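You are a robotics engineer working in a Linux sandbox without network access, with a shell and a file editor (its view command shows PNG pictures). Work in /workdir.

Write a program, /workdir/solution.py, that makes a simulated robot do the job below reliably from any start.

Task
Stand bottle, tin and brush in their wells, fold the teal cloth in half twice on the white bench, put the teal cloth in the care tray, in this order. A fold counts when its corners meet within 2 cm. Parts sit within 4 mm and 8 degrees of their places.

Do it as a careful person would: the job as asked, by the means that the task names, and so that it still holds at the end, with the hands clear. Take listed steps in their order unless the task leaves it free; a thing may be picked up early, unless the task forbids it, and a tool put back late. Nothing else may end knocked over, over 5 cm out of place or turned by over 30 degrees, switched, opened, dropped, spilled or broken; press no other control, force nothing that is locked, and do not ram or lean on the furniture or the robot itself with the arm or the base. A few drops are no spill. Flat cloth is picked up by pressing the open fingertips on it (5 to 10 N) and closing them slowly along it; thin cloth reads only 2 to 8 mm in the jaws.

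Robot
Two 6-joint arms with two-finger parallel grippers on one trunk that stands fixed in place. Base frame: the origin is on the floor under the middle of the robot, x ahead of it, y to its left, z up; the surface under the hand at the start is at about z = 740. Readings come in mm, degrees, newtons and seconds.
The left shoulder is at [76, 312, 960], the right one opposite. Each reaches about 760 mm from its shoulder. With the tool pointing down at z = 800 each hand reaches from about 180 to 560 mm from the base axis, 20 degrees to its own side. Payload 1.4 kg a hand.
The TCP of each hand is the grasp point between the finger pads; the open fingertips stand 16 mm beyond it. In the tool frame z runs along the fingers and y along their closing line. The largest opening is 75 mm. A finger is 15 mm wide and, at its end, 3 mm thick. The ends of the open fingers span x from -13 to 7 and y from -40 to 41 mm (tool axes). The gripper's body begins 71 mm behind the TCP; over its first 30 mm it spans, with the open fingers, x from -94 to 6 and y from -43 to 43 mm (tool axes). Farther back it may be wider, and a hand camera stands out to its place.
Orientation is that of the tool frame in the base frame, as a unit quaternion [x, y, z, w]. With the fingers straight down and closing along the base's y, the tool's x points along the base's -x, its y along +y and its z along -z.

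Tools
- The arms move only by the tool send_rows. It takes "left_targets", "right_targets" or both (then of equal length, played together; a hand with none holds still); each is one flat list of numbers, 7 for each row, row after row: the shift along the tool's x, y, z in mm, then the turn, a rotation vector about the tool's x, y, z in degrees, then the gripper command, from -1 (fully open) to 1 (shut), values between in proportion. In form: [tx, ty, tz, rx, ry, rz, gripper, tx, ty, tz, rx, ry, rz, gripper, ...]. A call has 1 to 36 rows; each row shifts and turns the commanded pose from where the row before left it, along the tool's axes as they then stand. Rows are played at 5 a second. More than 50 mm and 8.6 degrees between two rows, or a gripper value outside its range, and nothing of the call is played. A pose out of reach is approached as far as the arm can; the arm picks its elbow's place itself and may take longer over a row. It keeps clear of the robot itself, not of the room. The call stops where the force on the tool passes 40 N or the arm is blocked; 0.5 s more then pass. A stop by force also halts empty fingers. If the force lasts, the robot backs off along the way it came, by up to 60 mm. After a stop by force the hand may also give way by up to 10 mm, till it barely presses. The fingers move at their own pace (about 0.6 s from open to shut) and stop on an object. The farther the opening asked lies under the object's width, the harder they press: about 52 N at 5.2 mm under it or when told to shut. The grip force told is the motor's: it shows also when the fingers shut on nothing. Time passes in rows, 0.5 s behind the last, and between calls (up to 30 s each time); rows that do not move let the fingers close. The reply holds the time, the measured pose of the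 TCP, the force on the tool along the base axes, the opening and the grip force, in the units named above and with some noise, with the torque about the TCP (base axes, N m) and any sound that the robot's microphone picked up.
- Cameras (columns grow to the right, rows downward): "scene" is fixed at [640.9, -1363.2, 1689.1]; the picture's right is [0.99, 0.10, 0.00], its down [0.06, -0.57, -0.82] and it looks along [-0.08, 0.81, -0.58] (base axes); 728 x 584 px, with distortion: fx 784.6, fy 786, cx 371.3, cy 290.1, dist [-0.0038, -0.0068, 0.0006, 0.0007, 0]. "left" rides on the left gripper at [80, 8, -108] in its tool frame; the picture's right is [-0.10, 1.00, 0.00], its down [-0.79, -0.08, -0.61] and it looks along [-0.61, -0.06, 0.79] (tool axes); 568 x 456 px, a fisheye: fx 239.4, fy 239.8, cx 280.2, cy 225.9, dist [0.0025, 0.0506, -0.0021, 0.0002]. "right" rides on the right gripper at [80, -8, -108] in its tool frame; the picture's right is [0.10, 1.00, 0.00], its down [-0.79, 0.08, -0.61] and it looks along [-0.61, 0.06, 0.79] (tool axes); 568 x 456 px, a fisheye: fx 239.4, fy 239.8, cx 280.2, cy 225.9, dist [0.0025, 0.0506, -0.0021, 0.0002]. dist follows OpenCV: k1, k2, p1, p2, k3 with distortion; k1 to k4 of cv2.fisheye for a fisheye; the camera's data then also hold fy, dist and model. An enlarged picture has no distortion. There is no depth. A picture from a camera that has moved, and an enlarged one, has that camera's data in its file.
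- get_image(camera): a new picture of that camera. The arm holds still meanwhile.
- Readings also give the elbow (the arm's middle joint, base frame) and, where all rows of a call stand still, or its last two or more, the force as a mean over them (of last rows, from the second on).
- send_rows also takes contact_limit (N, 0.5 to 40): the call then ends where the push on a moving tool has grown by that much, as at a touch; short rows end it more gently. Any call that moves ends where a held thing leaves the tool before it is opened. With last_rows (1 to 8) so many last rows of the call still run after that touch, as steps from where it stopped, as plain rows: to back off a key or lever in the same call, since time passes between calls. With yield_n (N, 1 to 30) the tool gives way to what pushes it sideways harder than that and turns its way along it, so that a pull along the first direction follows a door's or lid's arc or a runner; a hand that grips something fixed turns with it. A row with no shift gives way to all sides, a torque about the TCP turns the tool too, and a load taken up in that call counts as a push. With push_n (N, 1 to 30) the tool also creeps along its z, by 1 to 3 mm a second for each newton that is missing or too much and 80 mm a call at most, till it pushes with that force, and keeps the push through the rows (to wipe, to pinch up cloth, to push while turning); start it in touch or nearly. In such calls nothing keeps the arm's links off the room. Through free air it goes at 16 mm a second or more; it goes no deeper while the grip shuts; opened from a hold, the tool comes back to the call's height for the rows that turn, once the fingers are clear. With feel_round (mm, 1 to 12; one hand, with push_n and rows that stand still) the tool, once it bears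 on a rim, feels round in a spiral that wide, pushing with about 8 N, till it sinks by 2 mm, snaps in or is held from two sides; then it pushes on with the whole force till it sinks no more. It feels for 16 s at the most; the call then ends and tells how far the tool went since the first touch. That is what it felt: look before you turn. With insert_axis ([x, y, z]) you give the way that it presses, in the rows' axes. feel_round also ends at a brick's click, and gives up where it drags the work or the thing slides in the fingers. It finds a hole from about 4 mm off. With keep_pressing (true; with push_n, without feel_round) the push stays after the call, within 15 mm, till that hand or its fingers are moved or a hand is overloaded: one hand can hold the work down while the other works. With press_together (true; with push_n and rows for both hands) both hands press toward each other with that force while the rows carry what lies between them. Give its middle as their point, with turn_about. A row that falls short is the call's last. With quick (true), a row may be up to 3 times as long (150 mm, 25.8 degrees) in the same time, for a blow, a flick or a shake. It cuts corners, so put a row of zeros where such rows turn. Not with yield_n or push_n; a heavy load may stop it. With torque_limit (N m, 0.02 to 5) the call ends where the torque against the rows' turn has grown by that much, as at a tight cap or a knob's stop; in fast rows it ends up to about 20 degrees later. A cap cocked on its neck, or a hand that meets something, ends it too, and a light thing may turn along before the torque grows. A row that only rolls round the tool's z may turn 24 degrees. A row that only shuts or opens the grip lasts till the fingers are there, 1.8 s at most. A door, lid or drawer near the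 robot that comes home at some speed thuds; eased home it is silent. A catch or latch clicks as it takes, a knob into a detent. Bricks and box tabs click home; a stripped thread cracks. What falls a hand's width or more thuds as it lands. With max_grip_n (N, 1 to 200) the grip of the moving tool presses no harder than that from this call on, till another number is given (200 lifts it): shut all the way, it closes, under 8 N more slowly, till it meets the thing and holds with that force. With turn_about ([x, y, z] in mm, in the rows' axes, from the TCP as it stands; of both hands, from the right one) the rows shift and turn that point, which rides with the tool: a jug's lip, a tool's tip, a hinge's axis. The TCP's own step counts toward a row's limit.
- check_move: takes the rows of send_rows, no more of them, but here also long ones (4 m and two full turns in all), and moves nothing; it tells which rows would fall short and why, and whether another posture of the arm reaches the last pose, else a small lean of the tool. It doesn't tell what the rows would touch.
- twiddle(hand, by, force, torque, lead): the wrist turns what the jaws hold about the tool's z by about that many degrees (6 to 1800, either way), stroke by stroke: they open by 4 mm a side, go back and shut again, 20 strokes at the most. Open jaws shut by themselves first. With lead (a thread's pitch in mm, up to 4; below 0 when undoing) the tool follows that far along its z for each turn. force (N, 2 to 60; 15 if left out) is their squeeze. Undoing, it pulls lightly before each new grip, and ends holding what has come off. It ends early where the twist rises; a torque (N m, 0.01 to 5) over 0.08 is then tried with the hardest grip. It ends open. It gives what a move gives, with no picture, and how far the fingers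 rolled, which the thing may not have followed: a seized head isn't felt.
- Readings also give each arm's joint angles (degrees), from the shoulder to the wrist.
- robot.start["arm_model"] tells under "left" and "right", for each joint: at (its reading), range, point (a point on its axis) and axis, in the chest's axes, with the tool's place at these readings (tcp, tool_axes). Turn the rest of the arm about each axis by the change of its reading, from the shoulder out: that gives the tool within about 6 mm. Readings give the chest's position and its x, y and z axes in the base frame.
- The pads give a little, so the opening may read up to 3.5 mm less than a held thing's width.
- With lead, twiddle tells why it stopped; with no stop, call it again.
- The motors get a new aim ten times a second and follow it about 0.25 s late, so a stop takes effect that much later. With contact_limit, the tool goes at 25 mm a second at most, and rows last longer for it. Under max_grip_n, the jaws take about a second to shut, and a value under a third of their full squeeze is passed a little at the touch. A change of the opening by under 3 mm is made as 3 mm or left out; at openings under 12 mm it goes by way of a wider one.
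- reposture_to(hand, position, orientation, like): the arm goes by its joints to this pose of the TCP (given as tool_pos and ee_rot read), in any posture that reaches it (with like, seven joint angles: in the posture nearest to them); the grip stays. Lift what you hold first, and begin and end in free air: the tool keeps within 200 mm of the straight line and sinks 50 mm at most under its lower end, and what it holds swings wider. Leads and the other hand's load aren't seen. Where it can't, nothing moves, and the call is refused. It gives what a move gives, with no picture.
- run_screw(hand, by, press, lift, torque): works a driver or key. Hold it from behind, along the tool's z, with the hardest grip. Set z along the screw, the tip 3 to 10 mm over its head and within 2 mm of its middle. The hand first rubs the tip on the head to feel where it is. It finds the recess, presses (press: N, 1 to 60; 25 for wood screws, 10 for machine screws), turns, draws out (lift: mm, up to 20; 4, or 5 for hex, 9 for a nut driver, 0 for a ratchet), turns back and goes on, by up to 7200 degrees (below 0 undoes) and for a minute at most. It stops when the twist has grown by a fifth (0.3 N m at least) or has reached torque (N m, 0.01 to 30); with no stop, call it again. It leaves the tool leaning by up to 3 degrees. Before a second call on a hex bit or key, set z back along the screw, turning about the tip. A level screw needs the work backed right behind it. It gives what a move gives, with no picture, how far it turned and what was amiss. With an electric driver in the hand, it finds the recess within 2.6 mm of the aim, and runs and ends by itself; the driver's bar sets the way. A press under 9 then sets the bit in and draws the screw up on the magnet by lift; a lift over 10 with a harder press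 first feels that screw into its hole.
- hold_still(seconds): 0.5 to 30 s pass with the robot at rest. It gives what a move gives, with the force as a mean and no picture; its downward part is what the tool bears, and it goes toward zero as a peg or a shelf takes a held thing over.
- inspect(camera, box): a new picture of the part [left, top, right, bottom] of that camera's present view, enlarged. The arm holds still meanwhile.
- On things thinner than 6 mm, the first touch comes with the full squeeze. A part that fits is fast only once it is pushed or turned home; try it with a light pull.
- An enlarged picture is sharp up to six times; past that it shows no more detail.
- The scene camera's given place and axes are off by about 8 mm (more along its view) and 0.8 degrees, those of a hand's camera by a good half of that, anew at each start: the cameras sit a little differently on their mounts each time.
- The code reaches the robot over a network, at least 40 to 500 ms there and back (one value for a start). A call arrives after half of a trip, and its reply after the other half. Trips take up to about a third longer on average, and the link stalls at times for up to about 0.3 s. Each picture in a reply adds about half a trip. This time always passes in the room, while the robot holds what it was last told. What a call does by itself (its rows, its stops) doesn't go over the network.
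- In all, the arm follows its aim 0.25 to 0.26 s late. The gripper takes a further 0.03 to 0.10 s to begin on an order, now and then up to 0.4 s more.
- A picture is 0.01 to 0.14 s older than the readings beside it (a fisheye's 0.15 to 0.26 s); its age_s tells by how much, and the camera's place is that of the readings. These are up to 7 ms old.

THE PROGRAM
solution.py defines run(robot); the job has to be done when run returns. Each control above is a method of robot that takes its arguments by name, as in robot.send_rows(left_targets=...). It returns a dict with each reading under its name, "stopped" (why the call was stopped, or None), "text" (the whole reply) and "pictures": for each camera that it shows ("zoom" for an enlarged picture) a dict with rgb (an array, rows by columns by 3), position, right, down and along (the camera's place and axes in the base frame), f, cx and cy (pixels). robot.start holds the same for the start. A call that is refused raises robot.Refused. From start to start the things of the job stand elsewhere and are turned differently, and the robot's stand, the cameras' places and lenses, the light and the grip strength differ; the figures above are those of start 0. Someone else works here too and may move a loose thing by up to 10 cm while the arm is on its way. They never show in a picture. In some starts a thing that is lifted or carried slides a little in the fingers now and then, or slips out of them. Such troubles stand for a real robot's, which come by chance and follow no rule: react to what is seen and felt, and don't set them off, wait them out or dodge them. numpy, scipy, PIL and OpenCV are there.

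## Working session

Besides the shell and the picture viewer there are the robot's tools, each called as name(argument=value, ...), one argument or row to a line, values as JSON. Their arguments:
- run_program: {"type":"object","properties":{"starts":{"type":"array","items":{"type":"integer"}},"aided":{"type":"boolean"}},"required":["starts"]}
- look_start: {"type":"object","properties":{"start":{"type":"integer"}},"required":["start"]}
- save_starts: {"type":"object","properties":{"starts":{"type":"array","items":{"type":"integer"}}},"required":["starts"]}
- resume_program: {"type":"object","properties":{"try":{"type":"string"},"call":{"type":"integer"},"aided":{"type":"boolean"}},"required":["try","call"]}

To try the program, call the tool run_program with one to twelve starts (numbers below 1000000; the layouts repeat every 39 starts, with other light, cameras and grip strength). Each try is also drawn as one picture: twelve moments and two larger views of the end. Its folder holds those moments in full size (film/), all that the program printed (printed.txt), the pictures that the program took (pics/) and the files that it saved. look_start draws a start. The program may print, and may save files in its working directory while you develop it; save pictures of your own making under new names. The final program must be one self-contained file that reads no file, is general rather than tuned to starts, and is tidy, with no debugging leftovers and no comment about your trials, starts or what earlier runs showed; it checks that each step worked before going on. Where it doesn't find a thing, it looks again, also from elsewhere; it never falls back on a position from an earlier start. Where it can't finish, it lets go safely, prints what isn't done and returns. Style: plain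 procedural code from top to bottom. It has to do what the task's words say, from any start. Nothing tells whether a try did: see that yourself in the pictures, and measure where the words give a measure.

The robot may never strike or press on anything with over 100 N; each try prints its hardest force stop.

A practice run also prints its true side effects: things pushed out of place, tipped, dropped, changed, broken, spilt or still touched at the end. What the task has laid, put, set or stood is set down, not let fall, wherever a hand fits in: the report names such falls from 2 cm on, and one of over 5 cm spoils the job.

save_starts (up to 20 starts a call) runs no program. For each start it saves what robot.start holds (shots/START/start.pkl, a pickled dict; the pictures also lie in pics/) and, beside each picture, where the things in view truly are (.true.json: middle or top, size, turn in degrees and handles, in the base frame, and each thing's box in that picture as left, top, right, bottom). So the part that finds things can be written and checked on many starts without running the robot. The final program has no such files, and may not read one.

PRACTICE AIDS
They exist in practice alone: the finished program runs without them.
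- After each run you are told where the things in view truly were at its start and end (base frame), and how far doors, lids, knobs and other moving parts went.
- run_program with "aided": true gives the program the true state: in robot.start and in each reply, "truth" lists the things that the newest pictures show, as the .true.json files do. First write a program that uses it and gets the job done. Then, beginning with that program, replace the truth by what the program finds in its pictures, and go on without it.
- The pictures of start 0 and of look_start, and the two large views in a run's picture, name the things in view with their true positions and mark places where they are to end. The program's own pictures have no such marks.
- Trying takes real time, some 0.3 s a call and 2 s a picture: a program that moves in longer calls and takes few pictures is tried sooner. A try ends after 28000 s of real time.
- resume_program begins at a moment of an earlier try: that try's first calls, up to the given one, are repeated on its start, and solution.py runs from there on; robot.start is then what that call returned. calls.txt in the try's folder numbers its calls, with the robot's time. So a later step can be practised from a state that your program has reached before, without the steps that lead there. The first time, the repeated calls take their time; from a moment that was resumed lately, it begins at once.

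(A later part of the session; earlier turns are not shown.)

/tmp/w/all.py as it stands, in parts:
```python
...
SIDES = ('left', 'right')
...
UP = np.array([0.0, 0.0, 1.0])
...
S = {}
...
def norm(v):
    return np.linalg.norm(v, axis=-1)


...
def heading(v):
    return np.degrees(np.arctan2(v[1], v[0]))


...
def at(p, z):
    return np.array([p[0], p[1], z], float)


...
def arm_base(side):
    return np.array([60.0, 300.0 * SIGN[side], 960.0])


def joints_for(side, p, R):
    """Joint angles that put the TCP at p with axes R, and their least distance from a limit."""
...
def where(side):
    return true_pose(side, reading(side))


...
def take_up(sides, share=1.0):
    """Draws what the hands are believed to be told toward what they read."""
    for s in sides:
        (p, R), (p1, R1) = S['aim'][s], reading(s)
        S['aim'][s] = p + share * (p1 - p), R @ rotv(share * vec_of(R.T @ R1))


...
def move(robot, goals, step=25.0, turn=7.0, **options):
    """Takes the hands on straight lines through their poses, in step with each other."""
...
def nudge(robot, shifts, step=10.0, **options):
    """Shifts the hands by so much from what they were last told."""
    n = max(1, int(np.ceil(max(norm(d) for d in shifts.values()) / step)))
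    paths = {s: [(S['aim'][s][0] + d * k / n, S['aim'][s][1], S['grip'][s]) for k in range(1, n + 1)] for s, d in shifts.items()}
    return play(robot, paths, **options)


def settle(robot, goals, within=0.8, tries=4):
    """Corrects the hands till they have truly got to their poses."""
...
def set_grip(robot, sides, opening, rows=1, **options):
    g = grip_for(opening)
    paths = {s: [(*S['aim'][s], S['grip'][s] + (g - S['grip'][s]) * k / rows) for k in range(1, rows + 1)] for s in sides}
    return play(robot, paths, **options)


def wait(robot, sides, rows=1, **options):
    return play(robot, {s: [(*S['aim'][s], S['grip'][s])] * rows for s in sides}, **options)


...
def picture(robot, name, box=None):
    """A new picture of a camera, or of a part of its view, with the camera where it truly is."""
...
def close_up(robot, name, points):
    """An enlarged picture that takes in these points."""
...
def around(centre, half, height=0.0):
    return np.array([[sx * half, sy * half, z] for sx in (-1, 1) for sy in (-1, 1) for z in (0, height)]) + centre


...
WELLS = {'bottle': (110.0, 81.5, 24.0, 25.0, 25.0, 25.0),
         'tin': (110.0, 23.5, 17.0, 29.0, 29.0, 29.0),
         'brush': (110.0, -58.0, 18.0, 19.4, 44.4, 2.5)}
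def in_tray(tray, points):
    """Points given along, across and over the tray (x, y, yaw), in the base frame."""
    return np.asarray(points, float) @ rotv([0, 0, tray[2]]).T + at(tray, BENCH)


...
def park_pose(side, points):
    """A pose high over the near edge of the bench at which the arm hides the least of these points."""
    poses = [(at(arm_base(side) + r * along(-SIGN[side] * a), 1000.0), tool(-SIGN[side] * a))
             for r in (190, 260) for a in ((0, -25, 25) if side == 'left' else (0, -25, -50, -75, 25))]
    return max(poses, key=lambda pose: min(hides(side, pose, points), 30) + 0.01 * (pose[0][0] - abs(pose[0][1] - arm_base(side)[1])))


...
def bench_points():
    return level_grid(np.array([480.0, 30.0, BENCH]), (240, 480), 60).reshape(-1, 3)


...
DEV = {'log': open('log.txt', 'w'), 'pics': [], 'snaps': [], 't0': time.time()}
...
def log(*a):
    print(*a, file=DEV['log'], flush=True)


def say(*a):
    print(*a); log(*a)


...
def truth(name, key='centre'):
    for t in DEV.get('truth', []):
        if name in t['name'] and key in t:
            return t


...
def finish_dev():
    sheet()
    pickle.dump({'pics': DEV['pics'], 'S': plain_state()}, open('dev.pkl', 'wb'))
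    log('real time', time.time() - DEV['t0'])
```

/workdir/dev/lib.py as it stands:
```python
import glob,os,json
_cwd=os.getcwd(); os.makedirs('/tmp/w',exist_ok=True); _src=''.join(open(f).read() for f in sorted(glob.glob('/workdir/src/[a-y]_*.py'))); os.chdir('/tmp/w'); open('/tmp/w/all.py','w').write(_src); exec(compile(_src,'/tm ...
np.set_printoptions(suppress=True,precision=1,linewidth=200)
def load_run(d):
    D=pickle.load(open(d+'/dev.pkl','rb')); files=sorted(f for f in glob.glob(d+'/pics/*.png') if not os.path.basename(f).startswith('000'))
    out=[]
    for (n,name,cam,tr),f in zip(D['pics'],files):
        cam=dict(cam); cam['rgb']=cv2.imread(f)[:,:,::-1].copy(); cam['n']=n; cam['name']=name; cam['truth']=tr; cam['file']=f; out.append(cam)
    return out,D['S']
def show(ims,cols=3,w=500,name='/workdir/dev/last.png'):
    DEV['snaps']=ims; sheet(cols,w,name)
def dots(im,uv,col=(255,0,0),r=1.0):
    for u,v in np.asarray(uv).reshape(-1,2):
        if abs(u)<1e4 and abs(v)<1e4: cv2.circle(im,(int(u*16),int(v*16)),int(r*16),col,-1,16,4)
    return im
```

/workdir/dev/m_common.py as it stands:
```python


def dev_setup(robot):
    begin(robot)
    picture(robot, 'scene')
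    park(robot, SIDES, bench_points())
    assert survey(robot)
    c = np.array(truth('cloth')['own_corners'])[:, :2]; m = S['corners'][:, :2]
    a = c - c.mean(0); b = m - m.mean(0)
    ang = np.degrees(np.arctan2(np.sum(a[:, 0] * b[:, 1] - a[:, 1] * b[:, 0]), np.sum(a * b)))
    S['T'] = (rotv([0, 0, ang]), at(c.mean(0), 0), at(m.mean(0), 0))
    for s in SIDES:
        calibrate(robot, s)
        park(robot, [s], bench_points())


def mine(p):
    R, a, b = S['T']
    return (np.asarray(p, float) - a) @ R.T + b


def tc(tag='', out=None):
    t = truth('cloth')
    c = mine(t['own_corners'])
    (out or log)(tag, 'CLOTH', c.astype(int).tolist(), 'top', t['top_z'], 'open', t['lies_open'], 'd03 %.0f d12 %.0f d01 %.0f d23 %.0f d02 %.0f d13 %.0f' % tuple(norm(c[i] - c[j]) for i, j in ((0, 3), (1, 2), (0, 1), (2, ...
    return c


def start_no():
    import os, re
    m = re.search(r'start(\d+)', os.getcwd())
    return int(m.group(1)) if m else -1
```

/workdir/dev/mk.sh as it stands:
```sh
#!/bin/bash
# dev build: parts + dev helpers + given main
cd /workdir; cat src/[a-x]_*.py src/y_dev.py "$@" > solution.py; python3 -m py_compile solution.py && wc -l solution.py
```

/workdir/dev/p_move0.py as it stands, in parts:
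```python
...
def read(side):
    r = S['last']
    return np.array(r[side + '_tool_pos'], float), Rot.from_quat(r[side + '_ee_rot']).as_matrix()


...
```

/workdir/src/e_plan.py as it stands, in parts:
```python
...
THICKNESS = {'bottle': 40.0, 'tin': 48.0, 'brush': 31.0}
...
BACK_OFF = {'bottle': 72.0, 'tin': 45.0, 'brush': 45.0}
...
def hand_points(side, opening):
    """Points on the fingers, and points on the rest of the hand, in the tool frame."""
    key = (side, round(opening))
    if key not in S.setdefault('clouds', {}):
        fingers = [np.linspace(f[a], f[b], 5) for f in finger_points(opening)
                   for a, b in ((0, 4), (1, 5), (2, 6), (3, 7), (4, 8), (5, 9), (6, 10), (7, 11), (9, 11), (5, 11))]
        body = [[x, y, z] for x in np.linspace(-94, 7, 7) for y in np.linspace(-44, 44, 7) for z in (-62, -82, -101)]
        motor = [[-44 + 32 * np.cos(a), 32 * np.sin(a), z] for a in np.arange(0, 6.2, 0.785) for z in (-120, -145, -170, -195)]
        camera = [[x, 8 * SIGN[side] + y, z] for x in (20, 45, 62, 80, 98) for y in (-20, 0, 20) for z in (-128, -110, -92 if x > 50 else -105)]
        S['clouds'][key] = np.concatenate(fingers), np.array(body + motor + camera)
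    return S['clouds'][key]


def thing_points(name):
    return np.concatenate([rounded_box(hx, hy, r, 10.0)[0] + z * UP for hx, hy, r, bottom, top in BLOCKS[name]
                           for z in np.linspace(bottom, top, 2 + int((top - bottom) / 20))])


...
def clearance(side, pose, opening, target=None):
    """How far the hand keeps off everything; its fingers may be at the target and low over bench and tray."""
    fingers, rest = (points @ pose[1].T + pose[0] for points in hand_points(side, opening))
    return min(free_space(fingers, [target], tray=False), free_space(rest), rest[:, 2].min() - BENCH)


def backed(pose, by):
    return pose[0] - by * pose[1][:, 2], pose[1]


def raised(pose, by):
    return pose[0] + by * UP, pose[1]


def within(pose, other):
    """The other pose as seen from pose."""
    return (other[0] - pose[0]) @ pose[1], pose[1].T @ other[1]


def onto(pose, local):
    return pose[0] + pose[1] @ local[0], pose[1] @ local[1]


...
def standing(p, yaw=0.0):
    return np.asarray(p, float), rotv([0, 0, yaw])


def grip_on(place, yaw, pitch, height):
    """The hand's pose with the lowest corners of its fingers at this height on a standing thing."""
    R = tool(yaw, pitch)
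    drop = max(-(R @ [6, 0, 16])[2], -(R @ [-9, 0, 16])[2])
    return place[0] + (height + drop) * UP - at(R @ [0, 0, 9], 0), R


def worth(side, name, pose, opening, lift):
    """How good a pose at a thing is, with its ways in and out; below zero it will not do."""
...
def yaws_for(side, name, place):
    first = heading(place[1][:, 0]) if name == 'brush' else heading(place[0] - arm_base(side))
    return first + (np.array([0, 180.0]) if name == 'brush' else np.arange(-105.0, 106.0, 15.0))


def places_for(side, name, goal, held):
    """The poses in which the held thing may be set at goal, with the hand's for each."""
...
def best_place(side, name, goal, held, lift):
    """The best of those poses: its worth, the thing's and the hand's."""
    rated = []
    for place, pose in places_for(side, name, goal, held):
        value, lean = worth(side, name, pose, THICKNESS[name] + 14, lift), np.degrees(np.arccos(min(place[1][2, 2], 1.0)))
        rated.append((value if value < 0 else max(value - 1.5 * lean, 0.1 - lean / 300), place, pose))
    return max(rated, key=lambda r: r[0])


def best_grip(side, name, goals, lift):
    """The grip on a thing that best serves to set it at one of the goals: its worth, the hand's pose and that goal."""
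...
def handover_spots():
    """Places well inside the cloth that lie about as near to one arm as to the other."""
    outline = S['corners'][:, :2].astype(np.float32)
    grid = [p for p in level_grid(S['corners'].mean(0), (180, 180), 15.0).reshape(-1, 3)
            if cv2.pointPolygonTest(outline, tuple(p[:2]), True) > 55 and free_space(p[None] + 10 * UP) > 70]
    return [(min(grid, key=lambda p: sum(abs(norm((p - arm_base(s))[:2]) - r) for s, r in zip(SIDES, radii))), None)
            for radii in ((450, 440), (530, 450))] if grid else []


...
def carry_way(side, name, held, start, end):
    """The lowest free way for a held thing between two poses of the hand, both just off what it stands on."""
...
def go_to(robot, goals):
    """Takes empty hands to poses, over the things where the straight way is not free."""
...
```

```bash
cd /workdir; python3 - <<'E'
s=open('/workdir/src/e_plan.py').read()
s=s.replace('''        S['clouds'][key] = np.concatenate(fingers), np.array(body + motor + camera)''','''        view = [np.linspace([80, 0, -108], [10, y, 10], 7) for y in (-12, 12)]
        S['clouds'][key] = np.concatenate(fingers + view), np.array(body + motor + camera)''')
s=s.replace('"""Points on the fingers, and points on the rest of the hand, in the tool frame."""','"""Points on the fingers and in the camera\'s view of them, and points on the rest of the hand, in the tool frame."""')
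open('/workdir/src/e_plan.py','w').write(s)
E
cat >> dev/t2.py <<'E'
E
cat > dev/t3.py <<'E'
import sys; sys.argv=['x','26']
exec(open('/workdir/dev/t2.py').read())
print(S['things'], well)
for pitch in (0,15):
  g=grip_on(standing([465,0,740],40),40,pitch,20); held=within(g,standing([465,0,740],40))
  for place,pose in places_for('right','brush',well,held):
    print(pitch,pose[0],joints_for('right',*pose),worth('right','brush',pose,45,22),clearance('right',pose,45,'brush'))
E
python3 dev/t3.py
```

```text
26 | bo L 24 yaw   0 p 39 h 15 g24 r33 R 24 yaw  14 p 34 lean 0 h 35 g12 r25 | ti L 25 yaw  23 p 14 h 15 g61 r54 R 23 yaw  54 p 39 lean 0 h 35 g 9 r12 | br L 24 yaw  66 p 14 h 15 g73 r32 R-63 yaw -89 p 49 lean24 h 31 g-15 r 9 4s
{'bottle': (array([ 655. , -193.5,  744. ]), array([[-0.3,  0.9,  0. ],
       [-0.9, -0.3,  0. ],
       [ 0. ,  0. ,  1. ]])), 'tin': (array([ 655. , -251.5,  744. ]), array([[ 0.6,  0.8,  0. ],
       [-0.8,  0.6,  0. ],
       [ 0. ,  0. ,  1. ]])), 'brush': (array([ 655., -333.,  744.]), array([[ 0. , -0.9, -0.4],
       [ 1. , -0. ,  0. ],
       [-0. , -0.4,  0.9]]))} (array([ 655., -333.,  744.]), array([[ 0., -1.,  0.],
       [ 1.,  0.,  0.],
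       [ 0.,  0.,  1.]]))
0 [ 655. -333.  780.] (array([  1.1,  84. ,  13.8,  82.2,  90. , -88.9]), np.float64(-63.015980298057364)) -115.37687112544302 26.19637379485947
0 [ 653.7 -332.9  780. ] (array([  1.1,  83.9,  13.8,  80.3,  90.1, -88.9]), np.float64(-54.75331692261612)) -107.10584169957215 26.082689792535938
0 [ 652.5 -332.9  779.9] (array([  1.2,  83.9,  13.8,  78.4,  90.3, -88.8]), np.float64(-46.61247434770301)) -98.94553148445897 26.195816499760888
0 [ 651.2 -332.8  779.8] (array([  1.2,  83.9,  13.8,  76.4,  90.5, -88.8]), np.float64(-38.60332050708931)) -90.90583311596222 25.957590707941627
0 [ 649.4 -332.7  779.6] (array([  1.3,  83.9,  13.8,  73.3,  90.7, -88.8]), np.float64(-26.857688753950704)) -79.09370229712434 25.435902845469442
0 [ 647.5 -332.6  779.2] (array([  1.4,  84.1,  13.8,  70.2,  90.9, -88.7]), np.float64(-15.462160503540757)) -67.60702515612475 25.42401640293189
0 [ 645.1 -332.5  778.6] (array([  1.5,  71.1,  41.1,  51.9,  91.3, -88.7]), np.float64(15.294365370243227)) 22.6720756728215 25.55413349729188
0 [ 642.7 -332.3  777.8] (array([  1.6,  64.7,  55.2,  40.2,  91.6, -88.7]), np.float64(29.326791307200523)) 23.58316978268001 25.32765568732079
0 [ 640.4 -332.2  776.9] (array([  1.7,  60.4,  65.5,  30.2,  92. , -88.7]), np.float64(29.313145062358757)) 23.582828626558967 26.01468659880367
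0 [ 655. -333.  780.] (array([-7.4, 84. , 13.8, 82.2, 90. , 82.6]), np.float64(-67.23161022570912)) -119.59250105309465 33.34535616795538
0 [ 653.7 -332.9  780. ] (array([-7.4, 84. , 13.8, 80.3, 89.9, 82.6]), np.float64(-58.91121779745504)) -111.26936204070493 33.1111978528795
0 [ 652.5 -332.9  779.9] (array([-7.5, 83.9, 13.8, 78.3, 89.7, 82.5]), np.float64(-50.70758190854622)) -103.05187084295822 32.373283695775235
0 [ 651.2 -332.8  779.8] (array([-7.5, 83.9, 13.8, 76.4, 89.5, 82.5]), np.float64(-42.630647823833044)) -94.94999056540556 31.998343152250918
0 [ 649.4 -332.7  779.6] (array([-7.6, 83.9, 13.8, 73.4, 89.3, 82.4]), np.float64(-30.77417943270554)) -83.03537941192472 32.13558216384552
0 [ 647.5 -332.6  779.2] (array([-7.7, 84. , 13.8, 70.3, 89.1, 82.4]), np.float64(-19.257090075573956)) -71.4354276391385 33.11465129313169
0 [ 645.1 -332.5  778.6] (array([-7.8, 73.4, 36.1, 54.6, 88.7, 82.4]), np.float64(10.357289095751312)) 18.88869266359307 35.66950526560778
0 [ 642.7 -332.3  777.8] (array([-7.9, 66. , 52.1, 41.9, 88.4, 82.4]), np.float64(26.335318056197337)) 23.74092440041995 37.90382034689135
0 [ 640.4 -332.2  776.9] (array([-8. , 61.4, 63.1, 31.6, 88. , 82.4]), np.float64(35.62356324516112)) 23.740589081129023 37.90175301342889
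15 [ 655.  -335.3  781. ] (array([ -3.5,  83.4,  13.8,  83.8,  75. , -93.6]), np.float64(-65.54174531756726)) -118.12455607332731 46.42007082409176
15 [ 653.7 -335.3  781. ] (array([ -3.5,  83.3,  13.8,  81.9,  75. , -93.6]), np.float64(-57.03456154258063)) -109.61323595120304 46.06401710001774
15 [ 652.4 -335.2  780.9] (array([ -3.5,  83.2,  13.8,  80. ,  75. , -93.6]), np.float64(-48.64813119425079)) -101.21127744522899 45.729206958030865
15 [ 651.1 -335.1  780.8] (array([ -3.5,  83.2,  13.8,  78. ,  75. , -93.6]), np.float64(-40.39266867326427)) -92.92891354553623 45.415354627467636
15 [ 649.2 -335.   780.6] (array([ -3.5,  83.2,  13.8,  75. ,  75. , -93.6]), np.float64(-28.276989492972916)) -80.7516321994184 44.983162568937935
15 [ 647.3 -334.9  780.2] (array([ -3.5,  83.3,  13.8,  71.9,  75. , -93.6]), np.float64(-16.51177545439716)) -68.89946996770189 44.59623146022642
15 [ 644.8 -334.8  779.6] (array([ -3.5,  70.6,  40.4,  54. ,  74.9, -93.6]), np.float64(14.587004988216258)) 21.75804126381689 44.148714221598745
15 [ 642.4 -334.6  778.8] (array([ -3.5,  63.8,  55.1,  42. ,  74.9, -93.6]), np.float64(24.404740826469123)) 23.460118520661727 43.77715091052388
15 [ 640.  -334.5  777.9] (array([ -3.5,  59.3,  65.8,  31.9,  74.9, -93.6]), np.float64(24.40497601142573)) 23.46012440028564 43.479908135801914
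15 [ 655.  -330.7  781. ] (array([ -2.9,  83.3,  13.8,  82.1, 105. ,  87. ]), np.float64(-63.36363243256983)) -115.94653742028495 5.698365844246077
15 [ 653.7 -330.6  781. ] (array([ -2.9,  83.2,  13.8,  80.2, 105. ,  87. ]), np.float64(-54.88611196376269)) -107.46197792999467 5.590122729930967
15 [ 652.4 -330.5  780.9] (array([ -2.9,  83.2,  13.8,  78.3, 105. ,  87. ]), np.float64(-46.53196192203014)) -99.08940015220234 4.481191754478158
15 [ 651.1 -330.5  780.8] (array([ -2.9,  83.1,  13.8,  76.3, 105. ,  87. ]), np.float64(-38.31135800834312)) -90.83900189450164 4.013110988717204
15 [ 649.2 -330.4  780.5] (array([ -2.9,  83.2,  13.8,  73.3, 105. ,  87. ]), np.float64(-26.252708748799915)) -78.71443109606196 4.10849982443471
15 [ 647.3 -330.2  780.2] (array([ -2.9,  83.3,  13.8,  70.2, 105. ,  87. ]), np.float64(-14.550077025423757)) -66.92056637571196 6.321225836377816
15 [ 644.8 -330.1  779.5] (array([ -2.9,  69.5,  42.7,  51.1, 105.1,  87. ]), np.float64(16.889077413575404)) 14.568525046139364 6.943997977781792
15 [ 642.4 -330.   778.7] (array([ -2.9,  63.2,  56.6,  39.5, 105.1,  87. ]), np.float64(30.84117355995081)) 16.84628675281016 9.221777963956834
15 [ 640.  -329.8  777.8] (array([ -2.9,  58.8,  67. ,  29.5, 105.1,  87. ]), np.float64(30.981320925847697)) 21.327084401853895 13.702551378707705
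```

```bash
cd /workdir; python3 - <<'E'
s=open('/workdir/src/e_plan.py').read()
s=s.replace('''        rated.append((value if value < 0''','''        if side == 'left' and name == 'brush' and value >= 0:
            value = min(value, max(worth('right', name, grip_on(place, yaw, 5, 20), 57, 15) for yaw in yaws_for('right', name, place)))
        rated.append((value if value < 0''')
s=s.replace("((450, 440), (530, 450))","((450, 430), (540, 430))")
s=s.replace('''    return [(min(grid, key=lambda p: sum(abs(norm((p - arm_base(s))[:2]) - r) for s, r in zip(SIDES, radii))), None)''','''    return [(min(grid, key=lambda p: sum((norm((p - arm_base(s))[:2]) - r) ** 2 for s, r in zip(SIDES, radii))), None)''')
open('/workdir/src/e_plan.py','w').write(s)
E
timeout 560 python3 dev/t2.py 26 0 1 5 9 13 20 24 28 32 33 35 36 38
cat > dev/m9.py <<'E'


NAMES = {'bottle': 'polish bottle', 'tin': 'wax tin', 'brush': 'upholstery brush'}


def true_thing(name):
    t = truth(NAMES[name])
    if t is None: return None
    log('   TRUE', name, mine(t['centre']), t['yaw'], 'tilt', t['tilt'], t['foot_top_z'])
    return standing(at(mine(t['centre']), t['foot_top_z'][0]), t['yaw'] + heading(S['T'][0][:, 0]))


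def zoom_on(robot, side, name, place, tag):
    picture(robot, side)
    cam = close_up(robot, side, (thing_points(name) * 1.15 - [0, 0, 5]) @ place[1].T + place[0])
    DEV['pics'][-1][2]['tag'] = (tag, name, place)
    DEV['snaps'].append(cam['rgb'])
    return cam


def well_of(name):
    w = WELLS[name]
    return standing(in_tray(S['tray'], [w[0], w[1], 4]), S['tray'][2] + 90)


def transfer(robot, side, name, goals, lift):
    value, grip, goal = best_grip(side, name, goals, lift)
    held = within(grip, S['things'][name])
    log('PLAN', side, name, value, grip[0], goal[0])
    set_grip(robot, [side], 75)
    go_to(robot, {side: backed(grip, BACK_OFF[name])}); wait(robot, [side])
    zoom_on(robot, side, name, S['things'][name], 'hover')
    now = true_thing(name)
    if norm(now[0] - S['things'][name][0]) > 8:
        say('moved', name, now[0] - S['things'][name][0])
        S['things'][name] = now
        return transfer(robot, side, name, goals, lift)
    move(robot, {side: grip}, step=12); settle(robot, {side: grip})
    zoom_on(robot, side, name, S['things'][name], 'open'); true_thing(name)
    set_grip(robot, [side], 0)
    held = within(where(side), S['things'][name])
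    move(robot, {side: raised(grip, 14)}, step=7); wait(robot, [side])
    zoom_on(robot, side, name, onto(where(side), held), 'held'); true_thing(name)
    value, place, pose = best_place(side, name, goal, held, lift)
    above = raised(pose, lift if side == 'left' else 32)
    way = carry_way(side, name, held, raised(grip, 14), above)
    move(robot, {side: way}, step=25)
    settle(robot, {side: above})
    zoom_on(robot, side, name, onto(where(side), held), 'carried'); true_thing(name)
    if side == 'right':
        cam = close_up(robot, side, around(place[0], 45, 20)); DEV['pics'][-1][2]['tag'] = ('well', name, place); DEV['snaps'].append(cam['rgb'])
        rim = raised(pose, WELLS[name][2] - 4 + 3)
        move(robot, {side: rim}, step=5); settle(robot, {side: rim})
        zoom_on(robot, side, name, onto(where(side), held), 'rim'); true_thing(name)
        axis = where(side)[1].T @ -UP
        wait(robot, [side], 5, push_n=6, feel_round=6, insert_axis=[float(x) for x in axis])
        log('depth', (where(side)[0] - pose[0]))
    else:
        move(robot, {side: raised(pose, 3)}, step=5); settle(robot, {side: raised(pose, 3)})
        nudge(robot, {side: -6 * UP}, step=2)
    zoom_on(robot, side, name, onto(where(side), held), 'down'); true_thing(name)
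    set_grip(robot, [side], THICKNESS[name] + 14, 2)
    take_up([side], 0.5)
    move(robot, {side: backed(where(side), BACK_OFF[name])}, step=12)
    picture(robot, side)
    S['things'][name] = true_thing(name)
    go_to(robot, {side: park_pose(side, bench_points())})


def run(robot):
    try:
        dev_setup(robot)
        picture(robot, 'scene')
        S['things'] = {name: true_thing(name) for name in NAMES}
        for name in NAMES:
            transfer(robot, 'left', name, handover_spots(), 15)
            transfer(robot, 'right', name, [well_of(name)], WELLS[name][2] + 4)
            say(name, S['things'][name][0] - well_of(name)[0])
    finally:
        finish_dev()
E
dev/mk.sh dev/m_common.py dev/m9.py
```

```text
26 | bo L 24 yaw   0 p 39 h 15 g36 r32 R 24 yaw   5 p 35 lean 0 h 35 g12 r25 | ti L 25 yaw  23 p 14 h 15 g55 r31 R 22 yaw  55 p 39 lean 0 h 35 g 9 r12 | br L 24 yaw  66 p 14 h 15 g73 r29 R  0 yaw  90 p 13 lean15 h 34 g 7 r 9 6s
 0 | bo L 25 yaw   7 p 14 h 15 g27 r45 R 25 yaw   9 p 25 lean 0 h 35 g12 r32 | ti L 25 yaw  -3 p 14 h 15 g43 r50 R 23 yaw  59 p 34 lean 0 h 35 g12 r29 | br L 24 yaw  25 p 20 h 15 g71 r19 R 13 yaw  90 p -5 lean 6 h 34 g 9 r12 7s
 1 | bo L 25 yaw -10 p 14 h 15 g25 r33 R 25 yaw  11 p 14 lean 0 h 35 g12 r51 | ti L 25 yaw  -1 p 14 h 15 g73 r52 R 22 yaw  71 p 29 lean 0 h 35 g11 r19 | br L 24 yaw  51 p 14 h 15 g73 r34 R 23 yaw -90 p  5 lean 0 h 54 g12 r34 7s
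 5 | bo L 24 yaw -11 p 35 h 15 g35 r32 R 25 yaw  -1 p 25 lean 0 h 35 g12 r34 | ti L 25 yaw -19 p 14 h 15 g76 r41 R 22 yaw  56 p 35 lean 0 h 35 g12 r25 | br L 24 yaw  73 p 14 h 15 g73 r39 R  9 yaw  90 p  2 lean 8 h 34 g 8 r15 5s
 9 | bo L 25 yaw  11 p 14 h 15 g30 r21 R 25 yaw  26 p 25 lean 0 h 35 g12 r38 | ti L 25 yaw  15 p 14 h 15 g76 r43 R 23 yaw  71 p 29 lean 0 h 35 g 9 r42 | br L 24 yaw  23 p 14 h 15 g73 r55 R 23 yaw  90 p 14 lean 0 h 35 g11 r21 6s
13 | bo L 25 yaw  14 p 14 h 15 g29 r48 R 25 yaw  11 p 14 lean 0 h 35 g12 r44 | ti L 25 yaw   7 p 14 h 15 g76 r19 R 23 yaw  70 p 29 lean 0 h 35 g10 r38 | br L 23 yaw   0 p 45 h 15 g45 r20 R 23 yaw -90 p  5 lean 0 h 35 g11 r31 7s
20 | bo L 23 yaw  -4 p 59 h 15 g38 r23 R 25 yaw  11 p 25 lean 0 h 35 g12 r28 | ti L 25 yaw  12 p 14 h 15 g20 r30 R 23 yaw  68 p 29 lean 0 h 35 g 9 r17 | br L 24 yaw  69 p 14 h 15 g73 r43 R 13 yaw  90 p  4 lean 6 h 34 g10 r12 6s
24 | bo L 25 yaw  11 p 14 h 15 g28 r50 R 24 yaw  23 p 29 lean 0 h 35 g12 r24 | ti L 25 yaw  27 p 14 h 15 g63 r51 R 23 yaw  63 p 29 lean 0 h 35 g11 r19 | br L 24 yaw -51 p 14 h 15 g73 r43 R 14 yaw  89 p 20 lean 6 h 34 g 9 r12 5s
28 | bo L 25 yaw -20 p 14 h 15 g25 r48 R 25 yaw   1 p 14 lean 0 h 35 g12 r36 | ti L 25 yaw   7 p 14 h 15 g76 r26 R 22 yaw  71 p 29 lean 0 h 35 g10 r28 | br L 22 yaw -43 p 50 h 15 g33 r30 R 22 yaw  90 p  0 lean 0 h 35 g11 r17 8s
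32 | bo L 25 yaw   9 p 14 h 15 g29 r47 R 24 yaw  21 p 29 lean 0 h 35 g12 r25 | ti L 24 yaw   7 p 39 h 15 g57 r32 R 23 yaw  60 p 35 lean 0 h 35 g11 r32 | br L 24 yaw  10 p 14 h 15 g73 r50 R 14 yaw  89 p 20 lean 6 h 34 g 9 r12 7s
33 | bo L 25 yaw  -1 p 14 h 15 g29 r24 R 25 yaw   5 p 25 lean 0 h 35 g12 r32 | ti L 25 yaw  -3 p 14 h 15 g68 r18 R 23 yaw  61 p 35 lean 0 h 35 g 9 r27 | br L 23 yaw -79 p 14 h 15 g73 r34 R 12 yaw  90 p  0 lean 6 h 34 g 9 r11 6s
35 | bo L 25 yaw  25 p 14 h 15 g29 r50 R 25 yaw  23 p 14 lean 0 h 35 g12 r48 | ti L 25 yaw  37 p 14 h 15 g21 r46 R 23 yaw  63 p 29 lean 0 h 35 g11 r32 | br L 24 yaw  31 p 14 h 15 g73 r32 R 23 yaw  90 p 14 lean 0 h 54 g12 r30 9s
36 | bo L 23 yaw -12 p 59 h 15 g21 r26 R 25 yaw  -1 p 25 lean 0 h 35 g12 r34 | ti L 25 yaw -15 p 14 h 15 g58 r48 R 22 yaw  58 p 34 lean 0 h 35 g 9 r22 | br L 23 yaw  68 p 14 h 15 g73 r38 R 10 yaw  90 p -6 lean 6 h 34 g 9 r 8 6s
38 | bo L 25 yaw -12 p 14 h 15 g25 r48 R 25 yaw   1 p 14 lean 0 h 35 g12 r34 | ti L 23 yaw -12 p 50 h 15 g32 r32 R 23 yaw  71 p 29 lean 0 h 35 g11 r34 | br L 24 yaw  16 p 14 h 15 g73 r48 R 23 yaw -90 p  5 lean 0 h 35 g 9 r18 7s
1282 solution.py
```

run_program(
  starts=[0,1,26,36],
  aided=true,
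)

```text
start 0: the program ran to its end; ended at 312 s after 244 calls; force stops 0; side effects: none; picture: runs/017_start0/film.png
truly, at the start (base frame, mm): polish bottle middle [370.0, 341.0, 797.0], turned 27.0 degrees; wax tin middle [521.0, 271.0, 756.0], turned -97.0 degrees; upholstery brush middle [617.0, 298.0, 758.0], turned 25.0 degrees; teal cloth middle [520.0, -2.0, 741.0], its own corners [[345.0, 176.0, 741.0], [345.0, -167.0, 741.0], [687.0, -173.0, 741.0], [686.0, 170.0, 741.0]], 100% lying open; white bench top [645.0, -15.0, 740.0], turned -90.0 degrees; care tray top [461.0, -325.0, 744.0], turned -90.0 degrees; care tray middle [495.0, -325.0, 752.0], turned -90.0 degrees
truly, at the end (base frame, mm): polish bottle middle [605.0, -244.0, 801.0], turned -60.0 degrees; wax tin middle [602.0, -301.0, 760.0], turned -103.0 degrees; upholstery brush middle [603.0, -381.0, 762.0], turned 89.0 degrees; teal cloth middle [520.0, -2.0, 741.0], its own corners [[345.0, 176.0, 741.0], [345.0, -167.0, 741.0], [687.0, -173.0, 741.0], [686.0, 170.0, 741.0]], 100% lying open; white bench top [645.0, -15.0, 740.0], turned -90.0 degrees; care tray top [459.0, -324.0, 744.0], turned -91.0 degrees; care tray middle [493.0, -324.0, 752.0], turned -91.0 degrees
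bottle [ 1.5 -2.1  0. ]
tin [-0.6 -1.1  0. ]
brush [-3.6 -0.5  0. ]

start 1: the program crashed; ended at 5 s after 5 calls; force stops 0; side effects: none; picture: runs/017_start1/film.png
truly, at the start (base frame, mm): polish bottle middle [296.0, 257.0, 797.0], turned -176.0 degrees; wax tin middle [392.0, 289.0, 756.0], turned 0.0 degrees; upholstery brush middle [310.0, 366.0, 758.0], turned -129.0 degrees; teal cloth middle [371.0, -19.0, 741.0], its own corners [[184.0, 148.0, 741.0], [207.0, -195.0, 741.0], [549.0, -179.0, 741.0], [526.0, 164.0, 741.0]], 100% lying open; white bench top [495.0, -15.0, 740.0], turned -90.0 degrees; care tray top [311.0, -325.0, 744.0], turned -90.0 degrees; care tray middle [345.0, -325.0, 752.0], turned -90.0 degrees
truly, at the end (base frame, mm): polish bottle middle [296.0, 257.0, 797.0], turned -176.0 degrees; wax tin middle [392.0, 289.0, 756.0], turned 0.0 degrees; upholstery brush middle [310.0, 366.0, 758.0], turned -129.0 degrees; teal cloth middle [371.0, -19.0, 741.0], its own corners [[184.0, 148.0, 741.0], [207.0, -195.0, 741.0], [549.0, -179.0, 741.0], [526.0, 164.0, 741.0]], 100% lying open; white bench top [495.0, -15.0, 740.0], turned -90.0 degrees; care tray top [311.0, -325.0, 744.0], turned -90.0 degrees; care tray middle [345.0, -325.0, 752.0], turned -90.0 degrees
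Traceback (most recent call last):
  File "solution.py", line 1274, in run
    dev_setup(robot)
    ~~~~~~~~~^^^^^^^
  File "solution.py", line 1177, in dev_setup
    assert survey(robot)
           ~~~~~~^^^^^^^
AssertionError

start 26: the program ran to its end; ended at 303 s after 253 calls; force stops 1, the hardest at 40 N; side effects: none; picture: runs/017_start26/film.png
truly, at the start (base frame, mm): polish bottle middle [686.0, 290.0, 797.0], turned -56.0 degrees; wax tin middle [449.0, 472.0, 756.0], turned -9.0 degrees; upholstery brush middle [568.0, 287.0, 758.0], turned -114.0 degrees; teal cloth middle [582.0, 48.0, 741.0], its own corners [[391.0, 210.0, 741.0], [422.0, -132.0, 741.0], [763.0, -108.0, 741.0], [732.0, 234.0, 741.0]], 100% lying open; white bench top [695.0, 35.0, 740.0], turned -90.0 degrees; care tray top [511.0, -275.0, 744.0], turned -90.0 degrees; care tray middle [545.0, -275.0, 752.0], turned -90.0 degrees
truly, at the end (base frame, mm): polish bottle middle [630.0, -218.0, 801.0], turned -108.0 degrees; wax tin middle [632.0, -278.0, 771.0], turned -62.0 degrees; upholstery brush middle [640.0, -337.0, 775.0], turned 69.0 degrees; teal cloth middle [582.0, 48.0, 741.0], its own corners [[391.0, 210.0, 741.0], [422.0, -132.0, 741.0], [763.0, -108.0, 741.0], [731.0, 234.0, 741.0]], 100% lying open; white bench top [695.0, 35.0, 740.0], turned -90.0 degrees; care tray top [487.0, -301.0, 744.0], turned -90.0 degrees; care tray middle [521.0, -301.0, 752.0], turned -90.0 degrees
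bottle [1.2 0.5 0. ]
tin [-21.5 -23.8   0. ]
brush [-14.8  -5.2  -2. ]

start 36: the program ran to its end; ended at 423 s after 253 calls; force stops 0; side effects: none; picture: runs/017_start36/film.png
truly, at the start (base frame, mm): polish bottle middle [754.0, 149.0, 797.0], turned 147.0 degrees; wax tin middle [447.0, 194.0, 756.0], turned 158.0 degrees; upholstery brush middle [353.0, 233.0, 758.0], turned -112.0 degrees; teal cloth middle [533.0, -60.0, 741.0], its own corners [[360.0, 121.0, 741.0], [355.0, -222.0, 741.0], [697.0, -234.0, 741.0], [702.0, 109.0, 741.0]], 100% lying open; white bench top [645.0, -65.0, 740.0], turned -90.0 degrees; care tray top [461.0, -375.0, 744.0], turned -90.0 degrees; care tray middle [495.0, -375.0, 752.0], turned -90.0 degrees
truly, at the end (base frame, mm): polish bottle middle [587.0, -305.0, 801.0], turned 110.0 degrees; wax tin middle [588.0, -361.0, 760.0], turned 148.0 degrees; upholstery brush middle [583.0, -434.0, 769.0], turned -91.0 degrees; teal cloth middle [489.0, -94.0, 744.0], its own corners [[290.0, 8.0, 740.0], [364.0, -267.0, 741.0], [699.0, -205.0, 741.0], [527.0, 78.0, 741.0]], 79% lying open; white bench top [645.0, -65.0, 740.0], turned -90.0 degrees; care tray top [442.0, -384.0, 744.0], turned -91.0 degrees; care tray middle [476.0, -385.0, 752.0], turned -91.0 degrees
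bottle [ 0.7 -1.   0. ]
tin [-6.3 -9.9  0. ]
brush [-21.2  -1.3  -1. ]
```

```bash
cd /workdir; sed -n '/PLAN/,$p' runs/017_start36/log.txt | grep -v "picture" | cut -c1-250 | sed -e 's/ dR\[[^]]*\]//' | head -120
```

```text
PLAN left bottle 20.367079517263313 [741.  143.4 814.2] [416.6 -16.8 741.5]
  #39 t63.5 l n1 p[253.  296.5 999.8] d[ 1.7 -2.4 -0.1] F[ 1.  -0.9  0.3] w75.0 g0.0  
  #40 t68.1 l n18 p[675.5 160.2 847.9] d[-2.   2.1  3.3] F[-6.5  0.6  2.2] w75.0 g0.0  
  #41 t69.2 l n1 p[675.4 160.1 848.2] d[-1.5  1.4  2.6] F[-0.7 -0.2 -0.3] w75.0 g0.1  
   TRUE bottle [749.  141.6 797. ] 147.0 tilt 0 [740.0, 854.0]
  #44 t72.9 l n7 p[740.3 144.6 817.8] d[-0.7  1.2  3.6] F[-6.6  1.6  0.6] w75.0 g0.1  
  #45 t74.1 l n1 p[741.3 144.2 813.6] d[-0.4  1.8  2.6] F[-14.    3.    2.4] w75.0 g0.0  
  #46 t75.2 l n1 p[741.8 143.2 814.7] d[0.4 1.5 3.1] F[-15.2   3.8   1.9] w75.0 g0.0  
  #47 t76.4 l n1 p[742.3 143.4 816.4] d[1.6 1.5 5.3] F[ 8.6 -3.2 -1. ] w75.0 g0.1  
  #48 t77.8 l n1 p[738.9 143.  809.6] d[-0.8  1.1  0.4] F[12.7 -2.2 -3.2] w75.0 g0.0  
   TRUE bottle [749.  141.6 797. ] 147.0 tilt 0 [740.0, 854.0]
  #51 t81.0 l n1 p[738.7 142.6 808.8] d[-1.   0.7 -0.4] F[ 0.7  0.7 -0.1] w38.5 g54.4  
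  #52 t82.6 l n3 p[735.5 144.9 810. ] d[ -5.9   1.5 -18. ] F[-0.6  0.2 -1.7] w38.5 g55.2  
  #53 t83.8 l n1 p[735.5 144.9 809.9] d[ -5.9   1.5 -18.1] F[ 0.9 -0.1 -2.4] w38.5 g55.1  
   TRUE bottle [745.  141.6 797. ] 147.0 tilt 1 [740.0, 855.0]
  #56 t89.9 l n18 p[401.4  -7.5 812.8] d[ -6.8   4.  -12.3] F[ 1.6  0.  -1.3] w38.5 g55.4  
  #57 t91.2 l n2 p[404.   -9.5 821.1] d[-10.2   5.5 -15.2] F[ 0.2 -0.3 -3.2] w38.5 g55.1  
  #58 t92.4 l n1 p[408.7 -11.1 826.2] d[ -8.9   5.6 -13.8] F[-1.8  2.4 -2.8] w38.5 g54.6  
  #59 t93.6 l n1 p[408.  -11.7 826.1] d[ -8.8   5.3 -13.1] F[ 0.2  0.2 -0.1] w38.5 g55.4  
  #60 t94.7 l n1 p[409.7 -13.2 829.7] d[-6.7  3.5 -8.9] F[ 0.2  0.1 -0.2] w38.5 g54.9  
   TRUE bottle [417.5 -18.4 822. ] 120.0 tilt 1 [764.0, 880.0]
  #63 t98.2 l n6 p[405.   -9.1 809.3] d[-2.9  2.3 -3.9] F[0.7 0.5 1.2] w38.5 g55.0  
  #64 t99.4 l n1 p[405.  -10.5 809.3] d[-5.6  3.1 -7.4] F[1.1 0.4 1.5] w38.5 g55.1  
  #65 t100.7 l n1 p[407.9 -11.1 811.4] d[-5.2  3.3 -8.9] F[-0.9 -0.5  2.2] w38.5 g55.0  
  #66 t101.9 l n1 p[407.4 -11.2 811.3] d[ -5.7   3.5 -10.7] F[ 0.2 -0.5 -2.1] w38.5 g54.8  
  #67 t103.1 l n1 p[407.8 -10.9 812. ] d[ -5.8   4.  -11.7] F[-0.4  0.9 -1.6] w38.5 g54.8  
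  #68 t104.7 l n3 p[408.1 -11.4 810.7] d[-5.4  3.4 -7.1] F[-0.3 -0.2  1. ] w38.5 g54.7  
   TRUE bottle [415.5 -16.4 803. ] 120.0 tilt 1 [746.0, 860.0]
  #71 t107.6 l n2 p[410.  -13.2 814.1] d[-3.3  1.6 -3.8] F[-0.2 -0.4  0.7] w53.5 g0.3  
  #72 t110.0 l n7 p[361.   25.8 845.6] d[ 1.7 -2.7  1.6] F[ 3.5 -1.7 -3.6] w53.5 g0.1  
   TRUE bottle [414.6  -3.4 799. ] 146.0 tilt 7 [739.0, 859.0]
  #74 t114.9 l n16 p[249.9 298.6 996.5] d[-0.2 -1.3 -3.4] F[ 0.1 -0.1 -0.6] w53.5 g0.0  
PLAN right bottle 25.094955620490452 [411.7  -5.8 806. ] [ 596.2 -299.1  744. ]
  #75 t117.2 r n1 p[ 251.6 -298.7  999.1] d[ 0.8  0.9 -0.7] F[-0.2 -0.1 -0.1] w75.0 g0.0  
  #76 t121.0 r n14 p[388.3 -26.3 875.2] d[-0.  -0.9  4. ] F[1.4 0.1 1.5] w75.0 g0.0  
  #77 t122.1 r n1 p[388.3 -26.3 875.4] d[-0.  -0.6  3. ] F[0.5 0.1 1.3] w75.0 g0.0  
   TRUE bottle [414.6  -3.4 799. ] 146.0 tilt 7 [739.0, 859.0]
  #80 t125.8 r n7 p[408.2  -6.5 806.7] d[-3.5 -0.6  0.7] F[ 0.3 -0.8  1.4] w75.0 g0.0  
  #81 t127.1 r n1 p[411.4  -5.2 806. ] d[-3.4  0.1  0.6] F[-2.1 -1.6 -0.7] w75.0 g0.0  
   TRUE bottle [414.6  -3.4 799. ] 146.0 tilt 7 [739.0, 859.0]
  #84 t130.0 r n1 p[412.6  -4.9 806.6] d[-2.2  0.4  1.2] F[-1.6 -1.4  0.1] w39.2 g55.0  
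  #85 t131.6 r n3 p[407.8  -8.2 810.4] d[-3.9 -2.4 -9.8] F[ 1.4  1.4 -2. ] w39.2 g55.0  
  #86 t132.7 r n1 p[407.8  -8.2 810.3] d[-3.9 -2.4 -9.9] F[ 0.8  1.4 -1.4] w39.2 g54.7  
   TRUE bottle [410.6  -8.3 802. ] 145.0 tilt 7 [742.0, 861.0]
  #89 t138.8 r n18 p[ 588.3 -299.4  839.4] d[-5.2 -0.3 -4.3] F[-11.9   0.6  -1.4] w39.0 g55.0  
  #90 t140.0 r n1 p[ 594.1 -298.6  843. ] d[-4.1  0.3 -4.4] F[-9.3  0.2 -2. ] w39.0 g55.1  
  #91 t141.1 r n1 p[ 591.1 -298.6  837.7] d[ -6.6   0.8 -10.3] F[ 3.4 -0.5 -0.9] w39.0 g54.8  
  #92 t142.3 r n1 p[ 592.3 -299.3  840.8] d[ -7.6   0.5 -12.6] F[-2.6 -0.6 -2.4] w39.0 g55.0  
  #93 t143.5 r n1 p[ 593.7 -298.9  843.8] d[ -7.3   0.8 -12.1] F[ 1.9  0.3 -1.3] w39.0 g54.8  
   TRUE bottle [ 595.9 -298.   838. ] 110.0 tilt 6 [779.0, 896.0]
  #97 t147.4 r n5 p[ 588.2 -298.5  830.9] d[-5.3  0.6 -3.8] F[ 6.5  0.3 -0.8] w39.0 g55.3  
  #98 t148.6 r n1 p[ 593.9 -297.8  832.5] d[-4.5  1.9 -5.5] F[11.6 -0.4 -0.7] w39.0 g54.8  
  #99 t149.8 r n1 p[ 592.7 -299.7  831.2] d[-5.3  1.2 -8.8] F[ 1.6 -0.6 -1.1] w39.0 g55.0  
  #100 t151.0 r n1 p[ 592.2 -299.5  831.2] d[ -6.6   0.9 -11.9] F[-2.1  0.6 -2.8] w39.0 g55.2  
  #101 t152.1 r n1 p[ 592.6 -299.2  833.4] d[ -7.4   0.8 -12.8] F[-0.8  0.3 -2. ] w39.0 g55.1  
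   TRUE bottle [ 594.9 -298.   827. ] 110.0 tilt 6 [769.0, 886.0]
  #104 t174.0 r n5 p[ 595.5 -302.6  804.5] d[ -4.5  -2.8 -40.8] F[1.7 0.2 8.4] w38.8 g54.5 {'push_n': 6, 'feel_round': 6, 'insert_axis': [0.41739680064426304, -0.003662976104582225, 0.908716949009971]} 
     TEXT ['the right tool went since the first touch: [-1.6, -2.0, -1.1]']
depth [ 1.9 -3.5 -7.1]
   TRUE bottle [ 598.9 -300.1  801. ] 110.0 tilt 2 [744.0, 859.0]
  #107 t176.9 r n2 p[ 588.7 -304.5  786.2] d[ -6.8  -1.9 -18.7] F[-0.6  0.8  2.4] w53.8 g0.1  
  #108 t179.1 r n6 p[ 551.8 -309.   833.7] d[ -3.7  -0.7 -16.8] F[ 3.2 -0.7 -1.6] w53.8 g0.0  
   TRUE bottle [ 596.9 -300.   801. ] 110.0 tilt 0 [744.0, 858.0]
  #110 t183.4 r n13 p[ 251.7 -298.3  992.7] d[ 1.6  1.9 -7.7] F[-1.3 -1.4 -0.1] w53.8 g0.0  
bottle [ 0.7 -1.   0. ]
PLAN left tin 25.75178191278629 [440.2 190.  776.5] [416.6 -16.8 741.5]
  #111 t185.5 l n1 p[250.8 298.9 997.9] d[ 0.7 -0.6 -1.1] F[ 0.8 -0.5  0.5] w74.5 g0.1  
  #112 t188.6 l n11 p[431.  193.6 823.6] d[2.  0.3 3.6] F[ 1.6 -1.1  2.4] w74.5 g0.1  
  #113 t189.8 l n1 p[430.5 192.3 823.3] d[ 0.9 -1.   2.2] F[0.9 0.  0.2] w74.5 g0.0  
   TRUE tin [442.4 189.4 756. ] 158.0 tilt 0 [740.0, 772.0]
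  #116 t193.0 l n4 p[438.7 189.6 779.4] d[-1.5 -0.5  2.9] F[-1.3  0.6  0.9] w74.5 g0.1  
  #117 t194.1 l n1 p[439.9 190.4 776.4] d[-1.8 -0.1  2.6] F[-2.9  1.3  1.6] w74.5 g0.0  
   TRUE tin [442.4 189.4 756. ] 158.0 tilt 0 [740.0, 772.0]
  #120 t197.7 l n1 p[441.6 190.1 776.7] d[ 0.  -0.4  2.8] F[-0.4  0.   0. ] w46.5 g55.1  
  #121 t199.3 l n3 p[438.1 191.  786. ] d[-2.2  1.  -4.5] F[ 5.7 -1.7 -2.8] w46.5 g54.5  
  #122 t200.5 l n1 p[438.  190.8 785.7] d[-2.3  0.8 -4.8] F[-0.1 -0.6 -0.6] w46.5 g54.7  
   TRUE tin [438.4 190.4 765. ] 158.0 tilt 1 [749.0, 781.0]
  #125 t206.5 l n18 p[416.  -14.5 794.5] d[-0.3  1.5  1.2] F[-4.9  3.   0.1] w46.5 g54.0  
  #126 t207.7 l n1 p[416.2 -16.7 792.7] d[-0.4  0.6  0.6] F[-6.   5.2 -0.4] w46.2 g54.6  
  #127 t208.8 l n1 p[416.3 -16.8 793.6] d[-0.3 -0.1  1.1] F[ 1.2 -0.2 -0.6] w46.2 g54.9  
  #128 t210.2 l n1 p[416.2 -17.1 793.7] d[-0.4 -1.2  1.5] F[ 6.7 -5.1 -1.2] w46.2 g55.0  
  #129 t211.4 l n1 p[414.6 -13.5 789.4] d[-2.2  1.4 -2.3] F[ 1.3 -1.   0. ] w46.2 g55.4  
   TRUE tin [414.5 -13.4 767. ] 130.0 tilt 1 [750.0, 783.0]
  #132 t214.4 l n3 p[414.8 -16.3 785.1] d[-1.4 -0.4  3.8] F[-0.6  1.5  0. ] w46.2 g54.9  
  #133 t215.5 l n1 p[416.3 -15.4 781.9] d[-1.3  0.2  4.1] F[-1.   0.9  2.1] w46.2 g54.6  
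  #134 t216.7 l n1 p[416.4 -15.9 782. ] d[-1.2  0.1  4.8] F[-3.3  2.1  0.4] w46.2 g55.0  
  #135 t217.8 l n1 p[417.2 -15.6 781.6] d[-0.3  0.4  5.2] F[-5.8  5.   2. ] w46.2 g54.7  
  #136 t219.0 l n1 p[416.5 -17.4 782.1] d[-0.1 -1.   6. ] F[ 8.5 -5.7  0.8] w46.2 g54.8  
  #137 t220.5 l n3 p[420.4 -19.7 781.3] d[ 3.8 -3.3 11. ] F[1.4 0.1 3.2] w46.2 g55.3  
   TRUE tin [422.5 -18.4 760. ] 131.0 tilt 1 [743.0, 776.0]
  #140 t223.4 l n2 p[420.5 -19.5 781.4] d[ 3.9 -3.1 11.1] F[ 0.8 -0.9  2.1] w62.2 g0.1  
  #141 t225.4 l n5 p[408.7  -9.9 816. ] d[-2.6  1.  -8.4] F[ 7.5 -6.  -1. ] w62.2 g0.1  
   TRUE tin [421.5 -18.4 759. ] 131.0 tilt 6 [740.0, 779.0]
  #143 t230.4 l n17 p[251.5 300.4 998.5] d[ 1.4  0.5 -1.5] F[1.4 0.2 0.7] w62.2 g0.0  
PLAN right tin 22.949197647595874 [417.4 -21.6 776. ] [ 595.6 -357.1  744. ]
  #144 t232.8 r n1 p[ 250.7 -298.3  992.4] d[ 0.1  1.3 -5.7] F[0.7 0.1 0.6] w74.8 g0.1  
  #145 t236.6 r n14 p[396.6 -39.1 805.4] d[-0.3 -1.5 -7.7] F[0.6 0.4 2.5] w74.8 g0.0  
  #146 t237.8 r n1 p[396.5 -39.  805.5] d[-0.4 -1.  -5.3] F[ 0.2  0.2 -0.3] w74.8 g0.0  
   TRUE tin [421.5 -18.4 759. ] 131.0 tilt 6 [740.0, 779.0]
  #149 t240.9 r n4 p[412.4 -26.1 768.3] d[-4.9 -4.4 -8. ] F[-1.8 -1.   2.6] w74.8 g0.1  
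  #150 t242.0 r n1 p[416.4 -22.6 772. ] d[ -5.3  -5.  -11.3] F[-0.9 -1.1 -1.4] w74.8 g0.0  
  #151 t243.2 r n1 p[417.7 -21.3 774.1] d[ -5.   -4.6 -12.9] F[ 2.6  1.9 -2.5] w74.8 g0.1  
  #152 t244.3 r n1 p[418.3 -20.6 776.7] d[ -4.1  -3.5 -12. ] F[ 0.8  0.6 -2.7] w74.8 g0.1  
  #153 t245.5 r n1 p[418.3 -21.  776.2] d[ -3.3  -3.1 -12. ] F[ 0.7  1.2 -1.7] w74.8 g0.0  
   TRUE tin [421.5 -18.4 759. ] 131.0 tilt 6 [740.0, 779.0]
  #156 t248.7 r n1 p[417.8 -21.  776.7] d[ -3.8  -3.1 -11.5] F[ 0.9  2.1 -1.3] w46.5 g54.6  
  #157 t249.8 r n1 p[412.6 -26.1 777.3] d[ -4.8  -4.4 -13. ] F[-4.1 -1.7  0.5] w46.5 g54.5  
  #158 t251.0 r n1 p[412.5 -25.7 777.5] d[ -4.9  -4.  -12.8] F[-0.2 -0.8  0. ] w46.5 g55.3  
   TRUE tin [416.4 -25.4 761. ] 131.0 tilt 7 [742.0, 780.0]
  #161 t259.2 r n27 p[ 588.8 -363.1  805.5] d[-4.1 -2.3 -7.4] F[-4.5  1.8 -0.8] w46.5 g54.5  
  #162 t260.4 r n1 p[ 590.8 -361.3  809.1] d[ -5.7  -2.6 -10.2] F[-5.7  1.6 -1.2] w46.5 g55.1  
  #163 t261.5 r n1 p[ 593.3 -361.4  812.5] d[ -5.2  -3.2 -10. ] F[-0.8  0.4 -0.3] w46.5 g55.3  
   TRUE tin [ 595.4 -357.   798. ] 150.0 tilt 4 [781.0, 816.0]
  #167 t265.9 r n6 p[ 588.7 -363.5  790.3] d[-4.1 -2.8 -6.4] F[-1.3  0.4 -0.2] w46.5 g55.0  
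  #168 t267.1 r n1 p[ 589.4 -361.2  791.1] d[ -7.3  -2.9 -11.4] F[-1.4  0.3 -0.6] w46.5 g54.7  
  #169 t268.2 r n1 p[ 594.3 -360.1  794.7] d[ -5.5  -2.1 -12.8] F[11.3 -3.7 -1.3] w46.5 g54.9  
  #170 t269.3 r n1 p[ 593.6 -362.1  794.4] d[ -5.   -3.5 -14.9] F[ 9.  -3.6 -2.9] w46.5 g54.6  
  #171 t270.5 r n1 p[ 592.9 -360.9  795.7] d[ -5.1  -3.5 -15.6] F[ 3.4 -1.7 -1.7] w46.5 g54.6  
   TRUE tin [ 594.4 -358.   781. ] 150.0 tilt 5 [763.0, 799.0]
  #174 t292.0 r n5 p[ 595.3 -359.8  771.6] d[ -2.8  -2.5 -39.2] F[-7.   1.   7.9] w46.5 g55.2 {'push_n': 6, 'feel_round': 6, 'insert_axis': [0.5727718138793391, -0.0002909671362001423, 0.8197148068465625]} 
```

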